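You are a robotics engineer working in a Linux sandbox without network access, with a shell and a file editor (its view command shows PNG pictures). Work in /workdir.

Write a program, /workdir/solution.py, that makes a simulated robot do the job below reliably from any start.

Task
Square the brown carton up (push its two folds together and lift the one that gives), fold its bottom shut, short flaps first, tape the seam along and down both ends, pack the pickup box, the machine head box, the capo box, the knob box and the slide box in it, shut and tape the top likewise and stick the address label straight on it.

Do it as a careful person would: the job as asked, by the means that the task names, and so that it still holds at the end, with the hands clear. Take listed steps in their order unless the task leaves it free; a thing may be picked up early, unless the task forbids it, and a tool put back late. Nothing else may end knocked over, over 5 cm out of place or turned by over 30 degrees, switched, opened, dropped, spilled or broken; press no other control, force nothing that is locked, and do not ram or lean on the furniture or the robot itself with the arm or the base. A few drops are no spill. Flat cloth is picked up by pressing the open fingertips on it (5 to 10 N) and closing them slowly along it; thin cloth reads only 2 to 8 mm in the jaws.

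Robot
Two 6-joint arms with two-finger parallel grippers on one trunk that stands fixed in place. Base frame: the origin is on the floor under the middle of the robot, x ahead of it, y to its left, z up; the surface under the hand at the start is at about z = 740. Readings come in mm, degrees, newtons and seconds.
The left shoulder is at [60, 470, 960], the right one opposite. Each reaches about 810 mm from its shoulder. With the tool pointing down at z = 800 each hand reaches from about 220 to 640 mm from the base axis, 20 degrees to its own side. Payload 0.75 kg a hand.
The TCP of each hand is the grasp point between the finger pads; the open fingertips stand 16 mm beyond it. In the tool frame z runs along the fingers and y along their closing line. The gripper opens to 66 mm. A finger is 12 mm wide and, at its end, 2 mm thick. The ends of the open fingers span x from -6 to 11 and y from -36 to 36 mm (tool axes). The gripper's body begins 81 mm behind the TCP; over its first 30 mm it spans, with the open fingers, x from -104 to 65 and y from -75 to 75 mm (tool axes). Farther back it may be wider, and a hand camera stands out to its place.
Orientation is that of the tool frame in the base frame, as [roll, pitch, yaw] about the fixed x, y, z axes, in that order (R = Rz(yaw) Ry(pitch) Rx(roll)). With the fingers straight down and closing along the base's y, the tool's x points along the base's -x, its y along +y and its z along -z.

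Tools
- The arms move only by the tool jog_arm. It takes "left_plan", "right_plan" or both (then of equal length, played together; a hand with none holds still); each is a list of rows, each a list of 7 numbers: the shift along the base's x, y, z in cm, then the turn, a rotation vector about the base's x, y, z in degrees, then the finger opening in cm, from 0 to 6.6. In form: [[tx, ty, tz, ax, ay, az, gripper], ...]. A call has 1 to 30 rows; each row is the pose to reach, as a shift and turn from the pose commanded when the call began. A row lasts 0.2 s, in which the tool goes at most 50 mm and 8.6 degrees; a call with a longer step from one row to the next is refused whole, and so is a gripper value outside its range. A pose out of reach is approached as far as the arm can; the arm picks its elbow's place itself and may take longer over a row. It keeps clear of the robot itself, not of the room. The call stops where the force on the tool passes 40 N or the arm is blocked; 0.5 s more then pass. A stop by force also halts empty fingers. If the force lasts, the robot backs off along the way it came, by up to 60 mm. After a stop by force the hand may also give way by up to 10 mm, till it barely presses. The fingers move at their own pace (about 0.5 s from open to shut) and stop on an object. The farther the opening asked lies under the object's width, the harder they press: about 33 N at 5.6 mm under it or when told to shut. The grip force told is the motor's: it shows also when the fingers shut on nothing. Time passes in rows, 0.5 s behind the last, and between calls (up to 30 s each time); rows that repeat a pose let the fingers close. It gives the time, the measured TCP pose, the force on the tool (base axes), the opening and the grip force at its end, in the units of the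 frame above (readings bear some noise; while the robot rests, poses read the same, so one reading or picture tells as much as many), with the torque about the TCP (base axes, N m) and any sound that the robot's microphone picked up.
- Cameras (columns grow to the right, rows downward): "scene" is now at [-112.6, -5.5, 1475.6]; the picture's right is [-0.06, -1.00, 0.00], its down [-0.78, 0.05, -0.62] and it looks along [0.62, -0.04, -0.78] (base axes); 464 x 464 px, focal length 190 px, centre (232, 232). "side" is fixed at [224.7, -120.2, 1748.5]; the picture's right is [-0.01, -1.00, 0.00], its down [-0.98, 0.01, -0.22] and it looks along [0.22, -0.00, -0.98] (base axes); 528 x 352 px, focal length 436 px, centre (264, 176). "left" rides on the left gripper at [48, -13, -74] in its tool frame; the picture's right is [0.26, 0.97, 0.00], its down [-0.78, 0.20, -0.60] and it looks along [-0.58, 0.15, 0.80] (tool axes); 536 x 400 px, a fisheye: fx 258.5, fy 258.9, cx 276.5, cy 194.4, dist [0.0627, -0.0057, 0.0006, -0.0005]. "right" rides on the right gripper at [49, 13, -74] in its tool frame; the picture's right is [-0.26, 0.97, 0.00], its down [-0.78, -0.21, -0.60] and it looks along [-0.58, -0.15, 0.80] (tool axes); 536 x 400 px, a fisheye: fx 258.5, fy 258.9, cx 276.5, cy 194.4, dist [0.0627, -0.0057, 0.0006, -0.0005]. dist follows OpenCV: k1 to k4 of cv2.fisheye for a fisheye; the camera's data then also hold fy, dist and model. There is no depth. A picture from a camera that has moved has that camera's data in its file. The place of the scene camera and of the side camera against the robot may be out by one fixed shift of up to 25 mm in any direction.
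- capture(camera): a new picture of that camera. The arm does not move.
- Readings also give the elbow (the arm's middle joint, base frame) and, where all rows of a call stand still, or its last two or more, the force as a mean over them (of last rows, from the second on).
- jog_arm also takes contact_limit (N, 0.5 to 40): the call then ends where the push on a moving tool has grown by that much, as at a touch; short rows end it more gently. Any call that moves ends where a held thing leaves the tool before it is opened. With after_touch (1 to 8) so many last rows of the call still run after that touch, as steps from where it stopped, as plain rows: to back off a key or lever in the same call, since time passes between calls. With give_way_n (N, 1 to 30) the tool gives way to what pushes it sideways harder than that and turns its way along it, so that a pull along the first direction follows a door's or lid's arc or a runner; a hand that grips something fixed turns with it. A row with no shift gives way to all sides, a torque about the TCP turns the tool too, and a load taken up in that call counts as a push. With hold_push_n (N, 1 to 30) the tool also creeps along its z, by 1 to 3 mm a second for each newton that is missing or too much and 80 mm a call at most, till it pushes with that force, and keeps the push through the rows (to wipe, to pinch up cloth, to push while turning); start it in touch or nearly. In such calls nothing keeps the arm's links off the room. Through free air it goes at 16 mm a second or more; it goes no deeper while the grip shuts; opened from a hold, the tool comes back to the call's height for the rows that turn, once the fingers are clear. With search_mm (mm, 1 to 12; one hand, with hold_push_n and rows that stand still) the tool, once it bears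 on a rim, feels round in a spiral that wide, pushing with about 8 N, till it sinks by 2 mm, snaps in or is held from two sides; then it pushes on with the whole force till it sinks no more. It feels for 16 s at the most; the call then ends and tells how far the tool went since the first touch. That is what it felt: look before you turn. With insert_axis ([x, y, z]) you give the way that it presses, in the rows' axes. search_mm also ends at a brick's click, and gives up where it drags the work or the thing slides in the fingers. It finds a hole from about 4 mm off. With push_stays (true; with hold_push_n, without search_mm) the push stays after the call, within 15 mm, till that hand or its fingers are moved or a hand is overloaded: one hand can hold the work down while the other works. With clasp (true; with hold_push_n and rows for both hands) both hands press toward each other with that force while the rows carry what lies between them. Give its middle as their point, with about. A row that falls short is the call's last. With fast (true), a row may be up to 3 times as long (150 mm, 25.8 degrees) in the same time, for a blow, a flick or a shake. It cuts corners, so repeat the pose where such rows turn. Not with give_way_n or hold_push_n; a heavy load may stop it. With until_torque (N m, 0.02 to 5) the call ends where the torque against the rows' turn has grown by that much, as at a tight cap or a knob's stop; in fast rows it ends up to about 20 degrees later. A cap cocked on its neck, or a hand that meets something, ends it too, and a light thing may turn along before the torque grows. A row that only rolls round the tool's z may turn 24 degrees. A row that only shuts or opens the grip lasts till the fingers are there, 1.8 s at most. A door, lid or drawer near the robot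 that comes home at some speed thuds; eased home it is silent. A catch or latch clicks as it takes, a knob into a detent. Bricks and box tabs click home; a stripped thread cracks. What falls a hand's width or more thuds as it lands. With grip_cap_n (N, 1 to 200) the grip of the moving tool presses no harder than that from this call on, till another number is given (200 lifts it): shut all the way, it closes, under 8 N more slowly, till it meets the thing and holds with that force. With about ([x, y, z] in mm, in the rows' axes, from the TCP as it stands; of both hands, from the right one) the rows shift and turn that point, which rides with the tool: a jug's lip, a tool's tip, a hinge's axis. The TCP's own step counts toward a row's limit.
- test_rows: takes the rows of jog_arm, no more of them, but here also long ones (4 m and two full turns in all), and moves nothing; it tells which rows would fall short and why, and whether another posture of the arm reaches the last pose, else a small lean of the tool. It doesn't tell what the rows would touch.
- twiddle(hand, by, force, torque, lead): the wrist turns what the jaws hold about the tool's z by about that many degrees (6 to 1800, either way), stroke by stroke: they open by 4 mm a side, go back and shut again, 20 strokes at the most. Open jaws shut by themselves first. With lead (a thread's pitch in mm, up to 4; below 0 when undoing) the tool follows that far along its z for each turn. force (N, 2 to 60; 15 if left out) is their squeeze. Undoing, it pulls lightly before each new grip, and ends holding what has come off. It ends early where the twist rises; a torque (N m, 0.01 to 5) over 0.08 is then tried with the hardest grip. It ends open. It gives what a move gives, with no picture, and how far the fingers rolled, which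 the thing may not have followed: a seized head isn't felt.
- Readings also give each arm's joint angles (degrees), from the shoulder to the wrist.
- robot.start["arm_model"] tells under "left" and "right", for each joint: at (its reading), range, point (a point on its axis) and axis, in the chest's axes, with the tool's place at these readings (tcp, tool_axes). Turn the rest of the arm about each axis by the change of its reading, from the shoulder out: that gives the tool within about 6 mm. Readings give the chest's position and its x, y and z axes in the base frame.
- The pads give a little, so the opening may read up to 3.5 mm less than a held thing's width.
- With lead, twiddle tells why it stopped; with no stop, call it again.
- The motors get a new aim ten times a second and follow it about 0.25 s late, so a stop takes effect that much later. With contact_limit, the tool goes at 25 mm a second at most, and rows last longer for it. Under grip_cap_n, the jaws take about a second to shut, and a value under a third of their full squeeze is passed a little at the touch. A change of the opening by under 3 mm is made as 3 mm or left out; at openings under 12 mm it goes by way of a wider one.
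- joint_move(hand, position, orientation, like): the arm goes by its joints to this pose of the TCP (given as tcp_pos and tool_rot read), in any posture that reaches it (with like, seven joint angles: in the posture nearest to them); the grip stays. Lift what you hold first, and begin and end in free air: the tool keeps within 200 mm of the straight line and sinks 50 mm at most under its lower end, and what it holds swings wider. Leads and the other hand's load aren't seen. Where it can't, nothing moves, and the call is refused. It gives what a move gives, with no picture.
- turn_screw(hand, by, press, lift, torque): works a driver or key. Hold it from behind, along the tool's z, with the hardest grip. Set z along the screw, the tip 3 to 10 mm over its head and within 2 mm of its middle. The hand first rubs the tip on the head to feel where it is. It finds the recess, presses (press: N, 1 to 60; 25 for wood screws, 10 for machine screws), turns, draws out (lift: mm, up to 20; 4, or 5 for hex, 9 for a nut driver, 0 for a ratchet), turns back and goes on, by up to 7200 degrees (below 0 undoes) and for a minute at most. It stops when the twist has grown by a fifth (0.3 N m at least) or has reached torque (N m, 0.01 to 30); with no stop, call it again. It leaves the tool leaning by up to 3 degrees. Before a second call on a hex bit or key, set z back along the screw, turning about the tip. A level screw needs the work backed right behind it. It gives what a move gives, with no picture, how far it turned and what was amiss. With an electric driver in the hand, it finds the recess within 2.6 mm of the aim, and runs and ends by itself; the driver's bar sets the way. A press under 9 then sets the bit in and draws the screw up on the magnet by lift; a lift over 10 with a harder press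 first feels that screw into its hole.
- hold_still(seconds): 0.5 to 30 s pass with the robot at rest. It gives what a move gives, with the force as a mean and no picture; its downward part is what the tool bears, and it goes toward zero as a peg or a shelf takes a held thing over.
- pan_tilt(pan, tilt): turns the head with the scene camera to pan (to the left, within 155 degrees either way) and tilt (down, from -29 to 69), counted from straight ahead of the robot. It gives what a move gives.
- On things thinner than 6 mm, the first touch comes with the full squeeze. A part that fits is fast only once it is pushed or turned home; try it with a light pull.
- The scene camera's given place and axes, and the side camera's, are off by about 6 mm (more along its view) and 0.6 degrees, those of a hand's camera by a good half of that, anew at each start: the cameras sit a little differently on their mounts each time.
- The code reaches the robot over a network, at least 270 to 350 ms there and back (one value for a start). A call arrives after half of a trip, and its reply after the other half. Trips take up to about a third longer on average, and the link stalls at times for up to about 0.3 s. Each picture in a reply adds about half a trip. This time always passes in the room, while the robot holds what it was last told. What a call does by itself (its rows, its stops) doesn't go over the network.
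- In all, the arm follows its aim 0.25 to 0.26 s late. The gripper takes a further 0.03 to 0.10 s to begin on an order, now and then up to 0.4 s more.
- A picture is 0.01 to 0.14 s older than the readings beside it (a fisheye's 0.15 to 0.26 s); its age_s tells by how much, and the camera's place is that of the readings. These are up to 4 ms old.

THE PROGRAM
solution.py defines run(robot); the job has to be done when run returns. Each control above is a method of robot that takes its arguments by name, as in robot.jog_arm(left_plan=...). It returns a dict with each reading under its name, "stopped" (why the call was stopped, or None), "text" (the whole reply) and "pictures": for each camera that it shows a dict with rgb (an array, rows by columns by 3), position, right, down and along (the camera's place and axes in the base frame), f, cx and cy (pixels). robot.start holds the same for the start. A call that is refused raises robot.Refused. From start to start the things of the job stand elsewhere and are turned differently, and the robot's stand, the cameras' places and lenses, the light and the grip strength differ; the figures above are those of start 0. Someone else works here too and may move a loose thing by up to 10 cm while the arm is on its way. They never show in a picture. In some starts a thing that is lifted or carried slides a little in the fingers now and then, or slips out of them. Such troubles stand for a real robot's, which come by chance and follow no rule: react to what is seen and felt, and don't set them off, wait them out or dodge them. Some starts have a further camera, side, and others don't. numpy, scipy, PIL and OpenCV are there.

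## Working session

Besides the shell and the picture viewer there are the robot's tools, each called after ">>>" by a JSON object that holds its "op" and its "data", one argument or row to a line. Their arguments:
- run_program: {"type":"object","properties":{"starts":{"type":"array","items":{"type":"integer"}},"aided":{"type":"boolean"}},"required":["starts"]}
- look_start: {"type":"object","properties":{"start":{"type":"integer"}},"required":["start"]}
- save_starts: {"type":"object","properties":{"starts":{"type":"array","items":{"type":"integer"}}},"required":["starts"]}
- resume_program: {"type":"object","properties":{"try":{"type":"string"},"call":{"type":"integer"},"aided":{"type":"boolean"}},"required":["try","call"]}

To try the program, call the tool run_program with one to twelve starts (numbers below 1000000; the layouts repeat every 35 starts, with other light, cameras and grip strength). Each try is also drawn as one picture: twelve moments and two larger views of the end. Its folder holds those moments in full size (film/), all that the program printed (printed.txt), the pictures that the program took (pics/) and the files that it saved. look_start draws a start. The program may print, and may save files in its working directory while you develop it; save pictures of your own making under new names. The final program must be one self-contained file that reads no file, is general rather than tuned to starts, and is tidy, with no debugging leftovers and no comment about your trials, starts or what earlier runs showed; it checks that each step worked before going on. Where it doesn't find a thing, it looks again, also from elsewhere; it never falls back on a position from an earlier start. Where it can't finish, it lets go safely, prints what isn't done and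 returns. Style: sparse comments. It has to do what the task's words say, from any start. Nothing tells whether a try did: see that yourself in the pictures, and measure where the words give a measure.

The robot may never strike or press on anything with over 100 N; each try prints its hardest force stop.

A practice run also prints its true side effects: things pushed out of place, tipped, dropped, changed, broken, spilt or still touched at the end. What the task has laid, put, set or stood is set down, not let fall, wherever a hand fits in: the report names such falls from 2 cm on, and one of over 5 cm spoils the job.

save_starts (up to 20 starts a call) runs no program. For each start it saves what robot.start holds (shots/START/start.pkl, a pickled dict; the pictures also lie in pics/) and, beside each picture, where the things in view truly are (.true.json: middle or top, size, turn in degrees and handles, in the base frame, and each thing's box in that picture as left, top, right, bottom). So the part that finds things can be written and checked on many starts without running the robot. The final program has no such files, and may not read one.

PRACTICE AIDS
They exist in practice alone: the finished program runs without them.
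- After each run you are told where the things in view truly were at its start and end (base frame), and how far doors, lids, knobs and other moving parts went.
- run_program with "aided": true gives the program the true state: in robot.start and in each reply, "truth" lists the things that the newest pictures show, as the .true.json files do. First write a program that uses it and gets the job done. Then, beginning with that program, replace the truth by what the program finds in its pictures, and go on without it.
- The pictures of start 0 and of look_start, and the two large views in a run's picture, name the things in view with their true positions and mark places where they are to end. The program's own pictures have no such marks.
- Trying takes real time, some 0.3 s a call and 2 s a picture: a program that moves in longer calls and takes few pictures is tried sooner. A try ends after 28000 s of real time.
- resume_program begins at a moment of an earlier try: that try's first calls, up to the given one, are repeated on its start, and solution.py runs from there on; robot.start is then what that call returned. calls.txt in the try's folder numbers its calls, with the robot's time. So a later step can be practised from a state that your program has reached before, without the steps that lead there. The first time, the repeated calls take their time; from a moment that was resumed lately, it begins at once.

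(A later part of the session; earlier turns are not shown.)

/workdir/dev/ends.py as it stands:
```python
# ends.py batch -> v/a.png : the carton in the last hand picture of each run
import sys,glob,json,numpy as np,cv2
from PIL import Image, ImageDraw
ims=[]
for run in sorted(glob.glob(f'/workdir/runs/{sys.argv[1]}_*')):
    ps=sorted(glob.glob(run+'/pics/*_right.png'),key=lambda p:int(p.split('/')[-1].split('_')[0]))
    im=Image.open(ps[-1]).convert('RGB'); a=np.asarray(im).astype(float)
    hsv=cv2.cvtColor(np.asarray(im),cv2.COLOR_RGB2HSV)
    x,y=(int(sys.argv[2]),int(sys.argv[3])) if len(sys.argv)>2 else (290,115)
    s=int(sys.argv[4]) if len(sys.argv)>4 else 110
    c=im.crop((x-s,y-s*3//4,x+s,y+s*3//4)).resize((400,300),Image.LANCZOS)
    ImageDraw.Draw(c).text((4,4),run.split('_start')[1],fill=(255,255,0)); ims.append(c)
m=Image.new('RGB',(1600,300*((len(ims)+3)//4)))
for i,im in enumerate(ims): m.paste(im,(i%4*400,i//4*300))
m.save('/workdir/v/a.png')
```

>>> {"op": "run_program", "data": {
  "starts": [214,216,219,220,189,199,201,203,206,208,209,247]
}}

```text
start 214: the program ran to its end; ended at 2020 s after 1145 calls; force stops 0; side effects: none; picture: runs/124_start214/film.png
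truly, at the start (base frame, mm): brown carton middle [480.0, -215.0, 742.0], turned -81.0 degrees; pickup box middle [352.0, 203.0, 759.0], turned 32.0 degrees; brown carton inside top [436.0, -222.0, 823.0], turned -81.0 degrees; machine head box middle [473.0, 198.0, 756.0], turned -23.0 degrees; capo box middle [355.0, 30.0, 753.0], turned -7.0 degrees; knob box middle [429.0, -33.0, 754.0], turned 178.0 degrees; slide box middle [665.0, -127.0, 756.0], turned -1.0 degrees; address label middle [584.0, 133.0, 815.0], turned -90.0 degrees; brown carton left bottom flap middle [388.0, -189.0, 748.0], turned to 0.0 degrees (shut 90.0, open 0.0); brown carton front bottom flap middle [390.0, -229.0, 742.0], turned to 0.0 degrees (shut 90.0, open 0.0); brown carton left wall middle [474.0, -175.0, 748.0], turned to 2.0 degrees (shut 90.0, open 0.0); brown carton left top flap middle [561.0, -162.0, 748.0], turned to 0.0 degrees (shut 90.0, open 0.0); brown carton back bottom flap middle [415.0, -387.0, 751.0], turned to 0.0 degrees (shut 90.0, open 0.0); brown carton front top flap middle [571.0, -201.0, 742.0], turned to 0.0 degrees (shut 90.0, open 0.0); brown carton back wall middle [505.0, -373.0, 751.0], turned to 178.0 degrees (shut 90.0, open 0.0); label feeder middle [610.0, 133.0, 777.0], turned -90.0 degrees
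truly, at the end (base frame, mm): brown carton middle [430.0, -137.0, 792.0], turned -54.0 degrees; address label middle [332.0, -214.0, 845.0], turned -143.0 degrees; brown carton right top flap middle [412.0, -254.0, 839.0], turned to 90.0 degrees (shut 90.0, open 0.0); brown carton left top flap middle [319.0, -121.0, 839.0], turned to 90.0 degrees (shut 90.0, open 0.0); brown carton back top flap middle [334.0, -215.0, 843.0], turned to 90.3 degrees (shut 90.0, open 0.0); brown carton right wall middle [437.0, -286.0, 792.0], turned to 87.6 degrees (shut 90.0, open 0.0); brown carton left wall middle [294.0, -89.0, 792.0], turned to 87.6 degrees (shut 90.0, open 0.0); red tape gun middle [499.0, -596.0, 769.0], turned 16.0 degrees; brown carton back wall middle [301.0, -239.0, 792.0], turned to 92.4 degrees (shut 90.0, open 0.0); label feeder middle [610.0, 133.0, 777.0], turned -90.0 degrees; brown carton front top flap middle [397.0, -161.0, 843.0], turned to 90.1 degrees (shut 90.0, open 0.0)
truly, parts that move: brown carton left bottom flap turns from 90 (shut) to 0 (open) degrees: 0 at the start, 0 to 93.2 on the way, 89.7 at the end; brown carton front bottom flap turns from 90 (shut) to 0 (open) degrees: 0 at the start, -3.4 to 90.4 on the way, 90 at the end; brown carton left wall turns from 90 (shut) to 0 (open) degrees: 2 at the start, 2 to 92.3 on the way, 87.6 at the end; brown carton left top flap turns from 90 (shut) to 0 (open) degrees: 0 at the start, 0 to 92.3 on the way, 90 at the end; brown carton back bottom flap turns from 90 (shut) to 0 (open) degrees: 0 at the start, -4.6 to 90.3 on the way, 90 at the end; brown carton front top flap turns from 90 (shut) to 0 (open) degrees: 0 at the start, -42.3 to 90.3 on the way, 90.1 at the end; brown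 carton back wall turns from 90 (shut) to 0 (open) degrees: 178 at the start, 87.7 to 178 on the way, 92.4 at the end; brown carton back top flap turns from 90 (shut) to 0 (open) degrees: 0 at the start, -39.8 to 90.3 on the way, 90.3 at the end
trying again: stopped in row 5 (left hand): the held thing left the tool; the commanded pose is now the measured one
trying again: the capo box has slipped out
The carton is packed, taped and labelled.

start 216: the program ran to its end; ended at 2114 s after 1191 calls; force stops 0; side effects: none; picture: runs/124_start216/film.png
truly, at the start (base frame, mm): pickup box middle [347.0, 170.0, 759.0], turned 134.0 degrees; brown carton inside top [455.0, -326.0, 823.0], turned -78.0 degrees; machine head box middle [464.0, 0.0, 756.0], turned -170.0 degrees; capo box middle [384.0, -96.0, 753.0], turned -2.0 degrees; knob box middle [505.0, -86.0, 754.0], turned 161.0 degrees; slide box middle [605.0, -95.0, 756.0], turned 0.0 degrees; address label middle [594.0, 35.0, 815.0], turned -79.0 degrees; machine head middle [404.0, 588.0, 765.0], turned 0.0 degrees; machine head middle [348.0, 588.0, 765.0], turned 0.0 degrees; machine head middle [404.0, 693.0, 765.0], turned 0.0 degrees; machine head middle [348.0, 693.0, 765.0], turned 0.0 degrees; brown carton front bottom flap middle [410.0, -336.0, 742.0], turned to 0.0 degrees (shut 90.0, open 0.0); brown carton back bottom flap middle [443.0, -493.0, 751.0], turned to 0.0 degrees (shut 90.0, open 0.0); brown carton left bottom flap middle [405.0, -296.0, 748.0], turned to 0.0 degrees (shut 90.0, open 0.0); brown carton back wall middle [533.0, -473.0, 751.0], turned to 178.0 degrees (shut 90.0, open 0.0); brown carton left wall middle [491.0, -278.0, 748.0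], turned to 2.0 degrees (shut 90.0, open 0.0)
truly, at the end (base frame, mm): brown carton middle [453.0, -121.0, 792.0], turned -54.0 degrees; address label middle [352.0, -203.0, 845.0], turned -143.0 degrees; brown carton left top flap middle [343.0, -104.0, 839.0], turned to 89.7 degrees (shut 90.0, open 0.0); brown carton left wall middle [318.0, -72.0, 792.0], turned to 87.6 degrees (shut 90.0, open 0.0); brown carton right top flap middle [435.0, -238.0, 839.0], turned to 89.7 degrees (shut 90.0, open 0.0); brown carton back top flap middle [357.0, -198.0, 843.0], turned to 90.0 degrees (shut 90.0, open 0.0); brown carton front top flap middle [420.0, -144.0, 843.0], turned to 90.0 degrees (shut 90.0, open 0.0); brown carton right wall middle [460.0, -270.0, 792.0], turned to 87.6 degrees (shut 90.0, open 0.0); brown carton back wall middle [324.0, -221.0, 792.0], turned to 92.4 degrees (shut 90.0, open 0.0); label feeder middle [618.0, 40.0, 777.0], turned -79.0 degrees
truly, parts that move: brown carton front bottom flap turns from 90 (shut) to 0 (open) degrees: 0 at the start, -2 to 90.3 on the way, 90 at the end; brown carton back bottom flap turns from 90 (shut) to 0 (open) degrees: 0 at the start, -2.8 to 90.3 on the way, 90 at the end; brown carton left bottom flap turns from 90 (shut) to 0 (open) degrees: 0 at the start, 0 to 92 on the way, 89.7 at the end; brown carton back wall turns from 90 (shut) to 0 (open) degrees: 178 at the start, 88 to 178 on the way, 92.4 at the end; brown carton left wall turns from 90 (shut) to 0 (open) degrees: 2 at the start, 2 to 92 on the way, 87.6 at the end; brown carton front top flap turns from 90 (shut) to 0 (open) degrees: 0 at the start, -38.1 to 90.3 on the way, 90 at the end; brown carton left top flap turns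 from 90 (shut) to 0 (open) degrees: 0 at the start, 0 to 92.3 on the way, 89.7 at the end; brown carton back top flap turns from 90 (shut) to 0 (open) degrees: 0 at the start, -36.4 to 90.5 on the way, 90 at the end
trying again: stopped in row 8 (right hand): the held thing left the tool; the commanded pose is now the measured one
trying again: the machine head box has slipped out
The carton is packed, taped and labelled.

start 219: the program ran to its end; ended at 2138 s after 1188 calls; force stops 0; side effects: none; picture: runs/124_start219/film.png
truly, at the start (base frame, mm): brown carton middle [496.0, -272.0, 742.0], turned -91.0 degrees; pickup box middle [430.0, -12.0, 759.0], turned -89.0 degrees; brown carton inside top [452.0, -271.0, 823.0], turned -91.0 degrees; machine head box middle [414.0, 126.0, 756.0], turned 20.0 degrees; capo box middle [323.0, -82.0, 753.0], turned -87.0 degrees; knob box middle [507.0, -63.0, 754.0], turned -145.0 degrees; slide box middle [606.0, -99.0, 756.0], turned 149.0 degrees; address label middle [607.0, 31.0, 815.0], turned -86.0 degrees; brown carton back bottom flap middle [403.0, -431.0, 751.0], turned to 0.0 degrees (shut 90.0, open 0.0); brown carton front bottom flap middle [405.0, -271.0, 742.0], turned to 0.0 degrees (shut 90.0, open 0.0); brown carton back wall middle [494.0, -432.0, 751.0], turned to 178.0 degrees (shut 90.0, open 0.0); brown carton left bottom flap middle [410.0, -231.0, 748.0], turned to 0.0 degrees (shut 90.0, open 0.0); brown carton left wall middle [497.0, -232.0, 748.0], turned to 2.0 degrees (shut 90.0, open 0.0); label feeder middle [633.0, 33.0, 777.0], turned -86.0 degrees; brown carton back top flap middle [586.0, -433.0, 751.0], turned to 0.0 degrees (shut 90.0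, open 0.0); brown carton front top flap middle [588.0, -273.0, 742.0], turned to 0.0 degrees (shut 90.0, open 0.0)
truly, at the end (base frame, mm): brown carton middle [453.0, -123.0, 792.0], turned -54.0 degrees; address label middle [351.0, -199.0, 845.0], turned -145.0 degrees; brown carton left top flap middle [342.0, -106.0, 839.0], turned to 90.0 degrees (shut 90.0, open 0.0); brown carton right top flap middle [434.0, -240.0, 839.0], turned to 90.0 degrees (shut 90.0, open 0.0); brown carton left wall middle [317.0, -74.0, 792.0], turned to 87.6 degrees (shut 90.0, open 0.0); brown carton back top flap middle [357.0, -200.0, 843.0], turned to 90.3 degrees (shut 90.0, open 0.0); brown carton front top flap middle [420.0, -147.0, 843.0], turned to 90.1 degrees (shut 90.0, open 0.0); brown carton right wall middle [459.0, -272.0, 792.0], turned to 87.6 degrees (shut 90.0, open 0.0); brown carton back wall middle [323.0, -223.0, 792.0], turned to 92.4 degrees (shut 90.0, open 0.0); red tape gun middle [501.0, -663.0, 769.0], turned 1.0 degrees; label feeder middle [633.0, 33.0, 777.0], turned -86.0 degrees
truly, parts that move: brown carton back bottom flap turns from 90 (shut) to 0 (open) degrees: 0 at the start, -3.1 to 90.3 on the way, 90 at the end; brown carton front bottom flap turns from 90 (shut) to 0 (open) degrees: 0 at the start, -4.3 to 90.3 on the way, 90 at the end; brown carton back wall turns from 90 (shut) to 0 (open) degrees: 178 at the start, 88.9 to 178 on the way, 92.4 at the end; brown carton left bottom flap turns from 90 (shut) to 0 (open) degrees: 0 at the start, 0 to 94.5 on the way, 89.7 at the end; brown carton left wall turns from 90 (shut) to 0 (open) degrees: 2 at the start, 2 to 91.1 on the way, 87.6 at the end; brown carton back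 top flap turns from 90 (shut) to 0 (open) degrees: 0 at the start, -37 to 90.3 on the way, 90.3 at the end; brown carton front top flap turns from 90 (shut) to 0 (open) degrees: 0 at the start, -40.2 to 90.3 on the way, 90.1 at the end; brown carton left top flap turns from 90 (shut) to 0 (open) degrees: 0 at the start, 0 to 90 on the way, 90 at the end
trying again: stopped in row 18 (left hand): the held thing left the tool; the commanded pose is now the measured one
trying again: the pickup box has slipped out
trying again: stopped in row 5 (left hand): the held thing left the tool; the commanded pose is now the measured one
trying again: the machine head box has slipped out
The carton is packed, taped and labelled.

start 220: the program ran to its end; ended at 2019 s after 1084 calls; force stops 0; side effects: none; picture: runs/124_start220/film.png
truly, at the start (base frame, mm): brown carton middle [444.0, -293.0, 742.0], turned -87.0 degrees; pickup box middle [386.0, 151.0, 759.0], turned 47.0 degrees; brown carton inside top [400.0, -295.0, 823.0], turned -87.0 degrees; machine head box middle [495.0, 45.0, 756.0], turned -107.0 degrees; capo box middle [331.0, 5.0, 753.0], turned 132.0 degrees; knob box middle [433.0, -111.0, 754.0], turned 15.0 degrees; slide box middle [642.0, -175.0, 756.0], turned 131.0 degrees; address label middle [597.0, 43.0, 815.0], turned -101.0 degrees; brown carton back wall middle [453.0, -453.0, 751.0], turned to 178.0 degrees (shut 90.0, open 0.0); brown carton back bottom flap middle [362.0, -458.0, 751.0], turned to 0.0 degrees (shut 90.0, open 0.0); brown carton back top flap middle [545.0, -447.0, 751.0], turned to 0.0 degrees (shut 90.0, open 0.0); brown carton front bottom flap middle [353.0, -298.0, 742.0],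 turned to 0.0 degrees (shut 90.0, open 0.0); brown carton left wall middle [442.0, -253.0, 748.0], turned to 2.0 degrees (shut 90.0, open 0.0); brown carton left bottom flap middle [355.0, -258.0, 748.0], turned to 0.0 degrees (shut 90.0, open 0.0); brown carton front top flap middle [536.0, -288.0, 742.0], turned to 0.0 degrees (shut 90.0, open 0.0); brown carton left top flap middle [529.0, -248.0, 748.0], turned to 0.0 degrees (shut 90.0, open 0.0)
truly, at the end (base frame, mm): brown carton middle [452.0, -117.0, 792.0], turned -53.0 degrees; address label middle [358.0, -194.0, 845.0], turned -143.0 degrees; brown carton left top flap middle [341.0, -102.0, 839.0], turned to 90.0 degrees (shut 90.0, open 0.0); brown carton left wall middle [315.0, -71.0, 792.0], turned to 87.6 degrees (shut 90.0, open 0.0); brown carton right top flap middle [435.0, -235.0, 839.0], turned to 90.0 degrees (shut 90.0, open 0.0); brown carton front top flap middle [419.0, -141.0, 843.0], turned to 90.1 degrees (shut 90.0, open 0.0); brown carton back top flap middle [357.0, -196.0, 843.0], turned to 90.2 degrees (shut 90.0, open 0.0); brown carton right wall middle [461.0, -266.0, 792.0], turned to 87.6 degrees (shut 90.0, open 0.0); brown carton back wall middle [324.0, -220.0, 792.0], turned to 92.4 degrees (shut 90.0, open 0.0); label feeder middle [622.0, 38.0, 777.0], turned -101.0 degrees
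truly, parts that move: brown carton back wall turns from 90 (shut) to 0 (open) degrees: 178 at the start, 87.9 to 178 on the way, 92.4 at the end; brown carton back bottom flap turns from 90 (shut) to 0 (open) degrees: 0 at the start, -2.6 to 90.3 on the way, 90 at the end; brown carton back top flap turns from 90 (shut) to 0 (open) degrees: 0 at the start, -38.5 to 90.6 on the way, 90.2 at the end; brown carton front bottom flap turns from 90 (shut) to 0 (open) degrees: 0 at the start, -3 to 90.3 on the way, 90 at the end; brown carton left wall turns from 90 (shut) to 0 (open) degrees: 2 at the start, 2 to 92.1 on the way, 87.6 at the end; brown carton left bottom flap turns from 90 (shut) to 0 (open) degrees: 0 at the start, 0 to 95.2 on the way, 89.7 at the end; brown carton front top flap turns from 90 (shut) to 0 (open) degrees: 0 at the start, -40.5 to 90.3 on the way, 90.1 at the end; brown carton left top flap turns from 90 (shut) to 0 (open) degrees: 0 at the start, 0 to 92.7 on the way, 90 at the end
The carton is packed, taped and labelled.

start 189: the program ran to its end; ended at 1986 s after 1111 calls; force stops 0; side effects: none; picture: runs/124_start189/film.png
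truly, at the start (base frame, mm): brown carton middle [454.0, -138.0, 742.0], turned -90.0 degrees; pickup box middle [292.0, 195.0, 759.0], turned -88.0 degrees; brown carton inside top [410.0, -138.0, 823.0], turned -90.0 degrees; machine head box middle [388.0, 191.0, 756.0], turned -101.0 degrees; capo box middle [311.0, 38.0, 753.0], turned -94.0 degrees; knob box middle [451.0, 69.0, 754.0], turned -12.0 degrees; slide box middle [616.0, 55.0, 756.0], turned 135.0 degrees; address label middle [557.0, 184.0, 815.0], turned -100.0 degrees; brown carton left bottom flap middle [367.0, -98.0, 748.0], turned to 0.0 degrees (shut 90.0, open 0.0); brown carton front bottom flap middle [363.0, -138.0, 742.0], turned to 0.0 degrees (shut 90.0, open 0.0); brown carton back bottom flap middle [363.0, -298.0, 751.0], turned to 0.0 degrees (shut 90.0, open 0.0); brown carton left wall middle [454.0, -98.0, 748.0], turned to 2.0 degrees (shut 90.0, open 0.0); brown carton back wall middle [454.0, -298.0, 751.0], turned to 178.0 degrees (shut 90.0, open 0.0); brown carton left top flap middle [542.0, -98.0, 748.0], turned to 0.0 degrees (shut 90.0, open 0.0); label feeder middle [583.0, 179.0, 777.0], turned -100.0 degrees; brown carton front top flap middle [546.0, -138.0, 742.0], turned to 0.0 degrees (shut 90.0, open 0.0)
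truly, at the end (base frame, mm): brown carton middle [440.0, -128.0, 792.0], turned -54.0 degrees; address label middle [344.0, -208.0, 845.0], turned -143.0 degrees; brown carton left top flap middle [330.0, -113.0, 839.0], turned to 90.0 degrees (shut 90.0, open 0.0); brown carton right top flap middle [423.0, -246.0, 839.0], turned to 90.0 degrees (shut 90.0, open 0.0); red tape gun middle [473.0, -504.0, 769.0], turned 34.0 degrees; brown carton left wall middle [304.0, -81.0, 792.0], turned to 87.6 degrees (shut 90.0, open 0.0); brown carton back top flap middle [345.0, -206.0, 843.0], turned to 90.3 degrees (shut 90.0, open 0.0); label feeder middle [585.0, 179.0, 777.0], turned -100.0 degrees; brown carton right wall middle [448.0, -278.0, 792.0], turned to 87.6 degrees (shut 90.0, open 0.0); brown carton front top flap middle [407.0, -152.0, 843.0], turned to 90.1 degrees (shut 90.0, open 0.0); brown carton back wall middle [312.0, -230.0, 792.0], turned to 92.4 degrees (shut 90.0, open 0.0)
truly, parts that move: brown carton left bottom flap turns from 90 (shut) to 0 (open) degrees: 0 at the start, 0 to 92.9 on the way, 89.7 at the end; brown carton front bottom flap turns from 90 (shut) to 0 (open) degrees: 0 at the start, -3.2 to 90.4 on the way, 90 at the end; brown carton back bottom flap turns from 90 (shut) to 0 (open) degrees: 0 at the start, -3.5 to 90.3 on the way, 90 at the end; brown carton left wall turns from 90 (shut) to 0 (open) degrees: 2 at the start, 2 to 91.7 on the way, 87.6 at the end; brown carton back wall turns from 90 (shut) to 0 (open) degrees: 178 at the start, 88.3 to 178 on the way, 92.4 at the end; brown carton left top flap turns from 90 (shut) to 0 (open) degrees: 0 at the start, 0 to 92.6 on the way, 90 at the end; brown carton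 front top flap turns from 90 (shut) to 0 (open) degrees: 0 at the start, -40.5 to 90.3 on the way, 90.1 at the end; brown carton back top flap turns from 90 (shut) to 0 (open) degrees: 0 at the start, -35.2 to 90.6 on the way, 90.3 at the end
trying again: stopped in row 5 (right hand): the held thing left the tool; the commanded pose is now the measured one
trying again: the machine head box has slipped out
The carton is packed, taped and labelled.

start 199: the program ran to its end; ended at 1923 s after 1083 calls; force stops 0; side effects: none; picture: runs/124_start199/film.png
truly, at the start (base frame, mm): pickup box middle [342.0, 125.0, 759.0], turned -4.0 degrees; brown carton inside top [323.0, -175.0, 823.0], turned -1.0 degrees; machine head box middle [321.0, 325.0, 756.0], turned 15.0 degrees; capo box middle [459.0, 111.0, 753.0], turned 52.0 degrees; knob box middle [298.0, 219.0, 754.0], turned 63.0 degrees; slide box middle [550.0, 118.0, 756.0], turned 58.0 degrees; address label middle [506.0, 249.0, 815.0], turned -96.0 degrees; machine head middle [304.0, 788.0, 765.0], turned 0.0 degrees; machine head middle [248.0, 788.0, 765.0], turned 0.0 degrees; machine head middle [304.0, 893.0, 765.0], turned 0.0 degrees; machine head middle [248.0, 893.0, 765.0], turned 0.0 degrees; brown carton left top flap middle [284.0, -43.0, 748.0], turned to 0.0 degrees (shut 90.0, open 0.0); brown carton left wall middle [283.0, -130.0, 748.0], turned to 2.0 degrees (shut 90.0, open 0.0); brown carton front top flap middle [324.0, -40.0, 742.0], turned to 0.0 degrees (shut 90.0, open 0.0); bass neck middle [518.0, 768.0, 752.0], turned -90.0 degrees; brown carton left bottom flap middle [283.0, -218.0, 748.0], turned to 0.0 degrees (shut 90.0, open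 0.0)
truly, at the end (base frame, mm): brown carton middle [454.0, -122.0, 792.0], turned -53.0 degrees; address label middle [359.0, -197.0, 845.0], turned -142.0 degrees; red tape gun middle [432.0, -502.0, 769.0], turned 36.0 degrees; brown carton left top flap middle [343.0, -109.0, 839.0], turned to 89.9 degrees (shut 90.0, open 0.0); label feeder middle [532.0, 246.0, 777.0], turned -96.0 degrees; brown carton left wall middle [317.0, -77.0, 792.0], turned to 87.6 degrees (shut 90.0, open 0.0); brown carton right top flap middle [439.0, -240.0, 839.0], turned to 89.9 degrees (shut 90.0, open 0.0); brown carton back top flap middle [360.0, -202.0, 843.0], turned to 90.2 degrees (shut 90.0, open 0.0); brown carton front top flap middle [422.0, -147.0, 843.0], turned to 90.1 degrees (shut 90.0, open 0.0); brown carton right wall middle [465.0, -272.0, 792.0], turned to 87.6 degrees (shut 90.0, open 0.0); brown carton back wall middle [328.0, -226.0, 792.0], turned to 92.4 degrees (shut 90.0, open 0.0)
truly, parts that move: brown carton left top flap turns from 90 (shut) to 0 (open) degrees: 0 at the start, 0 to 90 on the way, 89.9 at the end; brown carton left wall turns from 90 (shut) to 0 (open) degrees: 2 at the start, 2 to 91.8 on the way, 87.6 at the end; brown carton front top flap turns from 90 (shut) to 0 (open) degrees: 0 at the start, -39.5 to 90.3 on the way, 90.1 at the end; brown carton left bottom flap turns from 90 (shut) to 0 (open) degrees: 0 at the start, 0 to 93.9 on the way, 89.7 at the end; brown carton front bottom flap turns from 90 (shut) to 0 (open) degrees: 0 at the start, -3.8 to 90.3 on the way, 90 at the end; brown carton back top flap turns from 90 (shut) to 0 (open) degrees: 0 at the start, -34.6 to 90.3 on the way, 90.2 at the end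; brown carton back wall turns from 90 (shut) to 0 (open) degrees: 178 at the start, 88.2 to 178 on the way, 92.4 at the end; brown carton back bottom flap turns from 90 (shut) to 0 (open) degrees: 0 at the start, -5.3 to 90.3 on the way, 90 at the end
trying again: out of reach
The carton is packed, taped and labelled.

start 201: the program ran to its end; ended at 2075 s after 1159 calls; force stops 1, the hardest at 45 N; side effects: none; picture: runs/124_start201/film.png
truly, at the start (base frame, mm): brown carton middle [410.0, -330.0, 742.0], turned -90.0 degrees; pickup box middle [303.0, 52.0, 759.0], turned -8.0 degrees; brown carton inside top [365.0, -330.0, 823.0], turned -90.0 degrees; machine head box middle [420.0, -19.0, 756.0], turned -99.0 degrees; capo box middle [320.0, -138.0, 753.0], turned -2.0 degrees; knob box middle [470.0, -165.0, 754.0], turned -99.0 degrees; slide box middle [635.0, -149.0, 756.0], turned 179.0 degrees; address label middle [520.0, -30.0, 815.0], turned -90.0 degrees; brown carton left wall middle [410.0, -290.0, 748.0], turned to 2.0 degrees (shut 90.0, open 0.0); brown carton back wall middle [410.0, -490.0, 751.0], turned to 178.0 degrees (shut 90.0, open 0.0); brown carton front bottom flap middle [319.0, -330.0, 742.0], turned to 0.0 degrees (shut 90.0, open 0.0); brown carton left bottom flap middle [323.0, -290.0, 748.0], turned to 0.0 degrees (shut 90.0, open 0.0); brown carton back bottom flap middle [319.0, -490.0, 751.0], turned to 0.0 degrees (shut 90.0, open 0.0); brown carton front top flap middle [501.0, -330.0, 742.0], turned to 0.0 degrees (shut 90.0, open 0.0); label feeder middle [546.0, -30.0, 777.0], turned -90.0 degrees; brown carton left top flap middle [497.0, -290.0, 748.0], turned to 0.0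 degrees (shut 90.0, open 0.0)
truly, at the end (base frame, mm): brown carton middle [455.0, -114.0, 792.0], turned -52.0 degrees; address label middle [358.0, -195.0, 845.0], turned -142.0 degrees; brown carton left top flap middle [344.0, -102.0, 839.0], turned to 90.0 degrees (shut 90.0, open 0.0); brown carton left wall middle [317.0, -71.0, 792.0], turned to 87.6 degrees (shut 90.0, open 0.0); brown carton right top flap middle [441.0, -232.0, 839.0], turned to 90.0 degrees (shut 90.0, open 0.0); brown carton front top flap middle [423.0, -139.0, 843.0], turned to 90.1 degrees (shut 90.0, open 0.0); brown carton back top flap middle [362.0, -195.0, 843.0], turned to 90.3 degrees (shut 90.0, open 0.0); brown carton right wall middle [467.0, -263.0, 792.0], turned to 87.6 degrees (shut 90.0, open 0.0); label feeder middle [545.0, -30.0, 777.0], turned -90.0 degrees; brown carton back wall middle [330.0, -220.0, 792.0], turned to 92.4 degrees (shut 90.0, open 0.0); red tape gun middle [442.0, -756.0, 769.0], turned 11.0 degrees
truly, parts that move: brown carton left wall turns from 90 (shut) to 0 (open) degrees: 2 at the start, 2 to 91.2 on the way, 87.6 at the end; brown carton back wall turns from 90 (shut) to 0 (open) degrees: 178 at the start, 88.9 to 178 on the way, 92.4 at the end; brown carton front bottom flap turns from 90 (shut) to 0 (open) degrees: 0 at the start, -5.3 to 90.4 on the way, 90 at the end; brown carton left bottom flap turns from 90 (shut) to 0 (open) degrees: 0 at the start, 0 to 92.7 on the way, 89.7 at the end; brown carton back bottom flap turns from 90 (shut) to 0 (open) degrees: 0 at the start, -1.7 to 90.3 on the way, 90 at the end; brown carton front top flap turns from 90 (shut) to 0 (open) degrees: 0 at the start, -37.4 to 90.3 on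 the way, 90.1 at the end; brown carton left top flap turns from 90 (shut) to 0 (open) degrees: 0 at the start, 0 to 90 on the way, 90 at the end; brown carton back top flap turns from 90 (shut) to 0 (open) degrees: 0 at the start, -45.2 to 90.3 on the way, 90.3 at the end
trying again: stopped in row 6 (right hand): the held thing left the tool; the commanded pose is now the measured one
trying again: the capo box has slipped out
The carton is packed, taped and labelled.

start 203: the program ran to its end; ended at 2384 s after 1239 calls; force stops 0; side effects: none; picture: runs/124_start203/film.png
truly, at the start (base frame, mm): brown carton middle [399.0, -170.0, 742.0], turned -81.0 degrees; pickup box middle [347.0, 134.0, 759.0], turned 39.0 degrees; brown carton inside top [355.0, -177.0, 823.0], turned -81.0 degrees; machine head box middle [494.0, 226.0, 756.0], turned 94.0 degrees; capo box middle [368.0, 36.0, 753.0], turned 9.0 degrees; knob box middle [410.0, 293.0, 754.0], turned -79.0 degrees; slide box middle [653.0, 108.0, 756.0], turned -142.0 degrees; address label middle [458.0, 78.0, 815.0], turned -90.0 degrees; label feeder middle [484.0, 78.0, 777.0], turned -90.0 degrees; brown carton left bottom flap middle [307.0, -144.0, 748.0], turned to 0.0 degrees (shut 90.0, open 0.0); brown carton left wall middle [393.0, -130.0, 748.0], turned to 2.0 degrees (shut 90.0, open 0.0); brown carton front bottom flap middle [309.0, -184.0, 742.0], turned to 0.0 degrees (shut 90.0, open 0.0); brown carton left top flap middle [479.0, -117.0, 748.0], turned to 0.0 degrees (shut 90.0, open 0.0); brown carton front top flap middle [489.0, -156.0, 742.0], turned to 0.0 degrees (shut 90.0, open 0.0); brown carton back bottom flap middle [334.0,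 -342.0, 751.0], turned to 0.0 degrees (shut 90.0, open 0.0); brown carton back wall middle [424.0, -328.0, 751.0], turned to 178.0 degrees (shut 90.0, open 0.0)
truly, at the end (base frame, mm): brown carton middle [437.0, -130.0, 792.0], turned -52.0 degrees; address label middle [344.0, -211.0, 845.0], turned -142.0 degrees; label feeder middle [484.0, 78.0, 777.0], turned -90.0 degrees; brown carton right top flap middle [423.0, -248.0, 839.0], turned to 89.9 degrees (shut 90.0, open 0.0); brown carton left top flap middle [326.0, -118.0, 839.0], turned to 89.9 degrees (shut 90.0, open 0.0); brown carton back top flap middle [344.0, -211.0, 843.0], turned to 90.2 degrees (shut 90.0, open 0.0); brown carton left wall middle [300.0, -86.0, 792.0], turned to 87.6 degrees (shut 90.0, open 0.0); brown carton right wall middle [449.0, -279.0, 792.0], turned to 87.6 degrees (shut 90.0, open 0.0); red tape gun middle [484.0, -582.0, 769.0], turned 13.0 degrees; brown carton front top flap middle [405.0, -155.0, 843.0], turned to 90.0 degrees (shut 90.0, open 0.0); brown carton back wall middle [312.0, -235.0, 792.0], turned to 92.4 degrees (shut 90.0, open 0.0)
truly, parts that move: brown carton left bottom flap turns from 90 (shut) to 0 (open) degrees: 0 at the start, 0 to 91.6 on the way, 89.7 at the end; brown carton left wall turns from 90 (shut) to 0 (open) degrees: 2 at the start, 2 to 93.4 on the way, 87.6 at the end; brown carton front bottom flap turns from 90 (shut) to 0 (open) degrees: 0 at the start, -4.2 to 90.3 on the way, 90 at the end; brown carton left top flap turns from 90 (shut) to 0 (open) degrees: 0 at the start, 0 to 93.4 on the way, 89.9 at the end; brown carton front top flap turns from 90 (shut) to 0 (open) degrees: 0 at the start, -39.1 to 90.3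 on the way, 90 at the end; brown carton back bottom flap turns from 90 (shut) to 0 (open) degrees: 0 at the start, -3.7 to 90.3 on the way, 90 at the end; brown carton back wall turns from 90 (shut) to 0 (open) degrees: 178 at the start, 86.6 to 178 on the way, 92.4 at the end; brown carton back top flap turns from 90 (shut) to 0 (open) degrees: 0 at the start, -36.7 to 90.4 on the way, 90.2 at the end
The carton is packed, taped and labelled.

start 206: the program ran to its end; ended at 2066 s after 1145 calls; force stops 0; side effects: none; picture: runs/124_start206/film.png
truly, at the start (base frame, mm): pickup box middle [314.0, 103.0, 759.0], turned -41.0 degrees; brown carton inside top [477.0, -313.0, 823.0], turned -102.0 degrees; machine head box middle [438.0, -15.0, 756.0], turned 100.0 degrees; capo box middle [336.0, -45.0, 753.0], turned -26.0 degrees; knob box middle [347.0, -156.0, 754.0], turned -135.0 degrees; slide box middle [643.0, -151.0, 756.0], turned -94.0 degrees; address label middle [578.0, -27.0, 815.0], turned -71.0 degrees; brown carton back bottom flap middle [398.0, -460.0, 751.0], turned to 0.0 degrees (shut 90.0, open 0.0); brown carton front bottom flap middle [431.0, -304.0, 742.0], turned to 0.0 degrees (shut 90.0, open 0.0); brown carton left bottom flap middle [443.0, -265.0, 748.0], turned to 0.0 degrees (shut 90.0, open 0.0); brown carton back wall middle [488.0, -479.0, 751.0], turned to 178.0 degrees (shut 90.0, open 0.0); brown carton left wall middle [529.0, -283.0, 748.0], turned to 2.0 degrees (shut 90.0, open 0.0); brown carton back top flap middle [577.0, -498.0, 751.0], turned to 0.0 degrees (shut 90.0, open 0.0); brown carton front top flap middle [610.0, -341.0, 742.0], turned to 0.0 degrees (shut 90.0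, open 0.0); brown carton left top flap middle [614.0, -301.0, 748.0], turned to 0.0 degrees (shut 90.0, open 0.0); red tape gun middle [424.0, -686.0, 769.0], turned 6.0 degrees
truly, at the end (base frame, mm): brown carton middle [464.0, -159.0, 792.0], turned -54.0 degrees; address label middle [360.0, -239.0, 845.0], turned -144.0 degrees; brown carton right top flap middle [446.0, -276.0, 839.0], turned to 89.8 degrees (shut 90.0, open 0.0); brown carton back top flap middle [368.0, -235.0, 843.0], turned to 90.1 degrees (shut 90.0, open 0.0); brown carton right wall middle [470.0, -308.0, 792.0], turned to 87.9 degrees (shut 90.0, open 0.0); brown carton left top flap middle [353.0, -142.0, 839.0], turned to 89.8 degrees (shut 90.0, open 0.0); brown carton back wall middle [335.0, -259.0, 792.0], turned to 92.1 degrees (shut 90.0, open 0.0); brown carton left wall middle [328.0, -110.0, 792.0], turned to 87.9 degrees (shut 90.0, open 0.0); brown carton front top flap middle [431.0, -183.0, 843.0], turned to 90.1 degrees (shut 90.0, open 0.0); red tape gun middle [425.0, -690.0, 769.0], turned 8.0 degrees; label feeder middle [602.0, -18.0, 777.0], turned -71.0 degrees
truly, parts that move: brown carton back bottom flap turns from 90 (shut) to 0 (open) degrees: 0 at the start, -6.4 to 90.3 on the way, 90 at the end; brown carton front bottom flap turns from 90 (shut) to 0 (open) degrees: 0 at the start, -3.2 to 90.3 on the way, 90 at the end; brown carton left bottom flap turns from 90 (shut) to 0 (open) degrees: 0 at the start, 0 to 94.2 on the way, 89.7 at the end; brown carton back wall turns from 90 (shut) to 0 (open) degrees: 178 at the start, 88 to 178 on the way, 92.1 at the end; brown carton left wall turns from 90 (shut) to 0 (open) degrees: 2 at the start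, 2 to 92 on the way, 87.9 at the end; brown carton back top flap turns from 90 (shut) to 0 (open) degrees: 0 at the start, -36.5 to 90.3 on the way, 90.1 at the end; brown carton front top flap turns from 90 (shut) to 0 (open) degrees: 0 at the start, -39.2 to 90.3 on the way, 90.1 at the end; brown carton left top flap turns from 90 (shut) to 0 (open) degrees: 0 at the start, 0 to 93.5 on the way, 89.8 at the end
trying again: a long flap isn't down
The carton is packed, taped and labelled.

start 208: the program ran to its end; ended at 2065 s after 1087 calls; force stops 0; side effects: none; picture: runs/124_start208/film.png
truly, at the start (base frame, mm): brown carton middle [462.0, -90.0, 742.0], turned -89.0 degrees; pickup box middle [345.0, 211.0, 759.0], turned 19.0 degrees; brown carton inside top [418.0, -91.0, 823.0], turned -89.0 degrees; machine head box middle [479.0, 215.0, 756.0], turned 9.0 degrees; capo box middle [389.0, 91.0, 753.0], turned -53.0 degrees; knob box middle [513.0, 127.0, 754.0], turned -131.0 degrees; slide box middle [600.0, 93.0, 756.0], turned -94.0 degrees; address label middle [627.0, 212.0, 815.0], turned -79.0 degrees; brown carton front bottom flap middle [371.0, -93.0, 742.0], turned to 0.0 degrees (shut 90.0, open 0.0); brown carton left bottom flap middle [374.0, -52.0, 748.0], turned to 0.0 degrees (shut 90.0, open 0.0); brown carton back bottom flap middle [375.0, -252.0, 751.0], turned to 0.0 degrees (shut 90.0, open 0.0); brown carton left wall middle [461.0, -50.0, 748.0], turned to 2.0 degrees (shut 90.0, open 0.0); brown carton back wall middle [467.0, -250.0, 751.0], turned to 178.0 degrees (shut 90.0, open 0.0); brown carton left top flap middle [549.0, -48.0, 748.0], turned to 0.0 degrees (shut 90.0, open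 0.0); brown carton front top flap middle [554.0, -88.0, 742.0], turned to 0.0 degrees (shut 90.0, open 0.0); brown carton back top flap middle [558.0, -248.0, 751.0], turned to 0.0 degrees (shut 90.0, open 0.0)
truly, at the end (base frame, mm): brown carton middle [455.0, -121.0, 792.0], turned -53.0 degrees; address label middle [362.0, -198.0, 845.0], turned -142.0 degrees; brown carton left top flap middle [344.0, -106.0, 839.0], turned to 90.0 degrees (shut 90.0, open 0.0); red tape gun middle [472.0, -447.0, 769.0], turned 19.0 degrees; brown carton right top flap middle [438.0, -239.0, 839.0], turned to 90.0 degrees (shut 90.0, open 0.0); brown carton left wall middle [319.0, -75.0, 792.0], turned to 87.6 degrees (shut 90.0, open 0.0); brown carton back top flap middle [360.0, -200.0, 843.0], turned to 90.2 degrees (shut 90.0, open 0.0); brown carton front top flap middle [422.0, -145.0, 843.0], turned to 90.1 degrees (shut 90.0, open 0.0); brown carton right wall middle [464.0, -270.0, 792.0], turned to 87.6 degrees (shut 90.0, open 0.0); brown carton back wall middle [328.0, -224.0, 792.0], turned to 92.4 degrees (shut 90.0, open 0.0); label feeder middle [653.0, 217.0, 777.0], turned -79.0 degrees
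truly, parts that move: brown carton front bottom flap turns from 90 (shut) to 0 (open) degrees: 0 at the start, -4.4 to 90.4 on the way, 90 at the end; brown carton left bottom flap turns from 90 (shut) to 0 (open) degrees: 0 at the start, 0 to 92.1 on the way, 89.7 at the end; brown carton back bottom flap turns from 90 (shut) to 0 (open) degrees: 0 at the start, -2.4 to 90.3 on the way, 90 at the end; brown carton left wall turns from 90 (shut) to 0 (open) degrees: 2 at the start, 2 to 92 on the way, 87.6 at the end; brown carton back wall turns from 90 (shut) to 0 (open) degrees: 178 at the start, 88 to 178 on the way, 92.4 at the end; brown carton left top flap turns from 90 (shut) to 0 (open) degrees: 0 at the start, 0 to 93.4 on the way, 90 at the end; brown carton front top flap turns from 90 (shut) to 0 (open) degrees: 0 at the start, -39.4 to 90.3 on the way, 90.1 at the end; brown carton back top flap turns from 90 (shut) to 0 (open) degrees: 0 at the start, -37.7 to 90.4 on the way, 90.2 at the end
The carton is packed, taped and labelled.

start 209: the program ran to its end; ended at 2086 s after 1131 calls; force stops 0; side effects: none; picture: runs/124_start209/film.png
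truly, at the start (base frame, mm): brown carton middle [360.0, -180.0, 742.0], turned -90.0 degrees; pickup box middle [421.0, 4.0, 759.0], turned 180.0 degrees; brown carton inside top [315.0, -180.0, 823.0], turned -90.0 degrees; machine head box middle [542.0, 6.0, 756.0], turned 168.0 degrees; capo box middle [365.0, 104.0, 753.0], turned -110.0 degrees; knob box middle [364.0, 224.0, 754.0], turned -41.0 degrees; slide box middle [536.0, -112.0, 756.0], turned -180.0 degrees; address label middle [470.0, 120.0, 815.0], turned -90.0 degrees; brown carton back wall middle [360.0, -340.0, 751.0], turned to 178.0 degrees (shut 90.0, open 0.0); brown carton left wall middle [360.0, -140.0, 748.0], turned to 2.0 degrees (shut 90.0, open 0.0); brown carton front bottom flap middle [269.0, -180.0, 742.0], turned to 0.0 degrees (shut 90.0, open 0.0); brown carton back bottom flap middle [269.0, -340.0, 751.0], turned to 0.0 degrees (shut 90.0, open 0.0); brown carton left bottom flap middle [273.0, -140.0, 748.0], turned to 0.0 degrees (shut 90.0, open 0.0); brown carton front top flap middle [451.0, -180.0, 742.0], turned to 0.0 degrees (shut 90.0, open 0.0); brown carton back top flap middle [451.0, -340.0, 751.0], turned to 0.0 degrees (shut 90.0, open 0.0); brown carton left top flap middle [447.0, -140.0, 748.0], turned to 0.0 degrees (shut 90.0, open 0.0)
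truly, at the end (base frame, mm): brown carton middle [431.0, -137.0, 792.0], turned -54.0 degrees; address label middle [335.0, -211.0, 845.0], turned -144.0 degrees; label feeder middle [496.0, 120.0, 777.0], turned -90.0 degrees; brown carton right top flap middle [413.0, -254.0, 839.0], turned to 89.9 degrees (shut 90.0, open 0.0); red tape gun middle [389.0, -597.0, 769.0], turned 25.0 degrees; brown carton left top flap middle [320.0, -121.0, 839.0], turned to 89.9 degrees (shut 90.0, open 0.0); brown carton back top flap middle [335.0, -214.0, 843.0], turned to 90.2 degrees (shut 90.0, open 0.0); brown carton right wall middle [439.0, -286.0, 792.0], turned to 87.6 degrees (shut 90.0, open 0.0); brown carton left wall middle [295.0, -89.0, 792.0], turned to 87.6 degrees (shut 90.0, open 0.0); brown carton back wall middle [303.0, -238.0, 792.0], turned to 92.4 degrees (shut 90.0, open 0.0); brown carton front top flap middle [398.0, -161.0, 843.0], turned to 90.1 degrees (shut 90.0, open 0.0)
truly, parts that move: brown carton back wall turns from 90 (shut) to 0 (open) degrees: 178 at the start, 88.1 to 178 on the way, 92.4 at the end; brown carton left wall turns from 90 (shut) to 0 (open) degrees: 2 at the start, 2 to 91.9 on the way, 87.6 at the end; brown carton front bottom flap turns from 90 (shut) to 0 (open) degrees: 0 at the start, -3.9 to 90.4 on the way, 90 at the end; brown carton back bottom flap turns from 90 (shut) to 0 (open) degrees: 0 at the start, -3 to 90.3 on the way, 90 at the end; brown carton left bottom flap turns from 90 (shut) to 0 (open) degrees: 0 at the start, 0 to 93.4 on the way, 89.7 at the end; brown carton front top flap turns from 90 (shut) to 0 (open) degrees: 0 at the start, -42.8 to 90.3 on the way, 90.1 at the end; brown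 carton back top flap turns from 90 (shut) to 0 (open) degrees: 0 at the start, -38 to 90.5 on the way, 90.2 at the end; brown carton left top flap turns from 90 (shut) to 0 (open) degrees: 0 at the start, 0 to 93.4 on the way, 89.9 at the end
trying again: out of reach
trying again: the machine head box isn't gripped
trying again: out of reach
The carton is packed, taped and labelled.

start 247: the program ran to its end; ended at 1819 s after 1037 calls; force stops 2, the hardest at 42 N; side effects: none; picture: runs/124_start247/film.png
truly, at the start (base frame, mm): brown carton middle [412.0, -52.0, 742.0], turned -85.0 degrees; pickup box middle [314.0, 265.0, 759.0], turned -20.0 degrees; brown carton inside top [368.0, -56.0, 823.0], turned -85.0 degrees; machine head box middle [439.0, 281.0, 756.0], turned 37.0 degrees; capo box middle [366.0, 119.0, 753.0], turned 6.0 degrees; knob box middle [666.0, 139.0, 754.0], turned -137.0 degrees; slide box middle [536.0, 143.0, 756.0], turned -150.0 degrees; address label middle [584.0, 273.0, 815.0], turned -98.0 degrees; label feeder middle [609.0, 270.0, 777.0], turned -98.0 degrees; brown carton left bottom flap middle [322.0, -19.0, 748.0], turned to 0.0 degrees (shut 90.0, open 0.0); brown carton front bottom flap middle [321.0, -59.0, 742.0], turned to 0.0 degrees (shut 90.0, open 0.0); brown carton left wall middle [409.0, -12.0, 748.0], turned to 2.0 degrees (shut 90.0, open 0.0); brown carton back bottom flap middle [334.0, -219.0, 751.0], turned to 0.0 degrees (shut 90.0, open 0.0); brown carton back wall middle [425.0, -212.0, 751.0], turned to 178.0 degrees (shut 90.0, open 0.0); brown carton left top flap middle [496.0, -5.0, 748.0], turned to 0.0 degrees (shut 90.0, open 0.0); brown carton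 front top flap middle [503.0, -45.0, 742.0], turned to 0.0 degrees (shut 90.0, open 0.0)
truly, at the end (base frame, mm): brown carton middle [382.0, 14.0, 742.0], turned -117.0 degrees; pickup box middle [297.0, 326.0, 759.0], turned -154.0 degrees; brown carton inside top [342.0, 34.0, 823.0], turned -117.0 degrees; machine head box middle [467.0, 267.0, 756.0], turned 79.0 degrees; capo box middle [444.0, 402.0, 753.0], turned 121.0 degrees; knob box middle [424.0, 336.0, 754.0], turned -58.0 degrees; slide box middle [366.0, 399.0, 756.0], turned 122.0 degrees; address label middle [584.0, 273.0, 815.0], turned -98.0 degrees; brown carton left bottom flap middle [322.0, 90.0, 750.0], turned to -0.1 degrees (shut 90.0, open 0.0); brown carton left wall middle [400.0, 50.0, 750.0], turned to 2.8 degrees (shut 90.0, open 0.0); brown carton front bottom flap middle [300.0, 56.0, 742.0], turned to 0.3 degrees (shut 90.0, open 0.0); red tape gun middle [414.0, -451.0, 769.0], turned 9.0 degrees; brown carton left top flap middle [478.0, 10.0, 749.0], turned to 0.2 degrees (shut 90.0, open 0.0); brown carton front top flap middle [463.0, -27.0, 742.0], turned to 0.2 degrees (shut 90.0, open 0.0); label feeder middle [609.0, 270.0, 777.0], turned -98.0 degrees; brown carton back bottom flap middle [228.0, -87.0, 754.0], turned to -0.9 degrees (shut 90.0, open 0.0)
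truly, parts that move: brown carton left bottom flap turns from 90 (shut) to 0 (open) degrees: 0 at the start, -0.1 to 0.2 on the way, -0.1 at the end; brown carton front bottom flap turns from 90 (shut) to 0 (open) degrees: 0 at the start, 0 to 0.7 on the way, 0.3 at the end; brown carton left wall turns from 90 (shut) to 0 (open) degrees: 2 at the start, 2 to 92.2 on the way, 2.8 at the end; brown carton back bottom flap turns from 90 (shut) to 0 (open) degrees: 0 at the start, -0.9 to 0.3 on the way, -0.9 at the end; brown carton back wall turns from 90 (shut) to 0 (open) degrees: 178 at the start, 87.8 to 178 on the way, 177.2 at the end; brown carton left top flap turns from 90 (shut) to 0 (open) degrees: 0 at the start, 0 to 1 on the way, 0.2 at the end; brown carton front top flap turns from 90 (shut) to 0 (open) degrees: 0 at the start, 0 to 0.2 on the way, 0.2 at the end; brown carton right bottom flap turns from 90 (shut) to 0 (open) degrees: -0 at the start, -0 to 0.4 on the way, 0 at the end
trying again: the right arm can't work at [ 343. -339.  837.]
trying again: stopped in row 14 (right hand): the force on the tool passed its limit at 40 N (the readings are from after the stop); the commanded pose is now the measured one
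trying again: the left arm can't work at [302. 291. 898.]
trying again: the right arm can't work at [ 251. -231.  837.]
trying again: stopped in row 16 (right hand): the force on the tool passed its limit at 42 N (the readings are from after the stop); the commanded pose is now the measured one
trying again: the left arm can't work at [296. 284. 898.]
trying again: the right arm can't work at [ 284. -290.  837.]
trying again: the left arm can't work at [280. 260. 898.]
trying again: the right arm can't work at [ 243. -266.  837.]
Stopped: the carton doesn't square up. Not done: square the carton up, stand it bottom up, fold the bottom shut, tape the bottom, turn it on its side, stand it upright, spread the flaps, pack the boxes, fold the top shut, tape the top, stick the label on.
```

```bash
cd /workdir; python3 dev/ends.py 124; ls runs/124_start247 runs/124_start247/film; grep -n "force on the tool\|passed" runs/124_start247/calls.txt | cut -c1-200 | head
```

```text
runs/124_start247:
calls.txt
film
film.png
pics
printed.txt
solution.py

runs/124_start247/film:
00_0s.png
01_456s.png
02_647s.png
03_925s.png
04_1060s.png
05_1272s.png
06_1316s.png
07_1471s.png
08_1552s.png
09_1694s.png
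10_1756s.png
11_1819s.png
```

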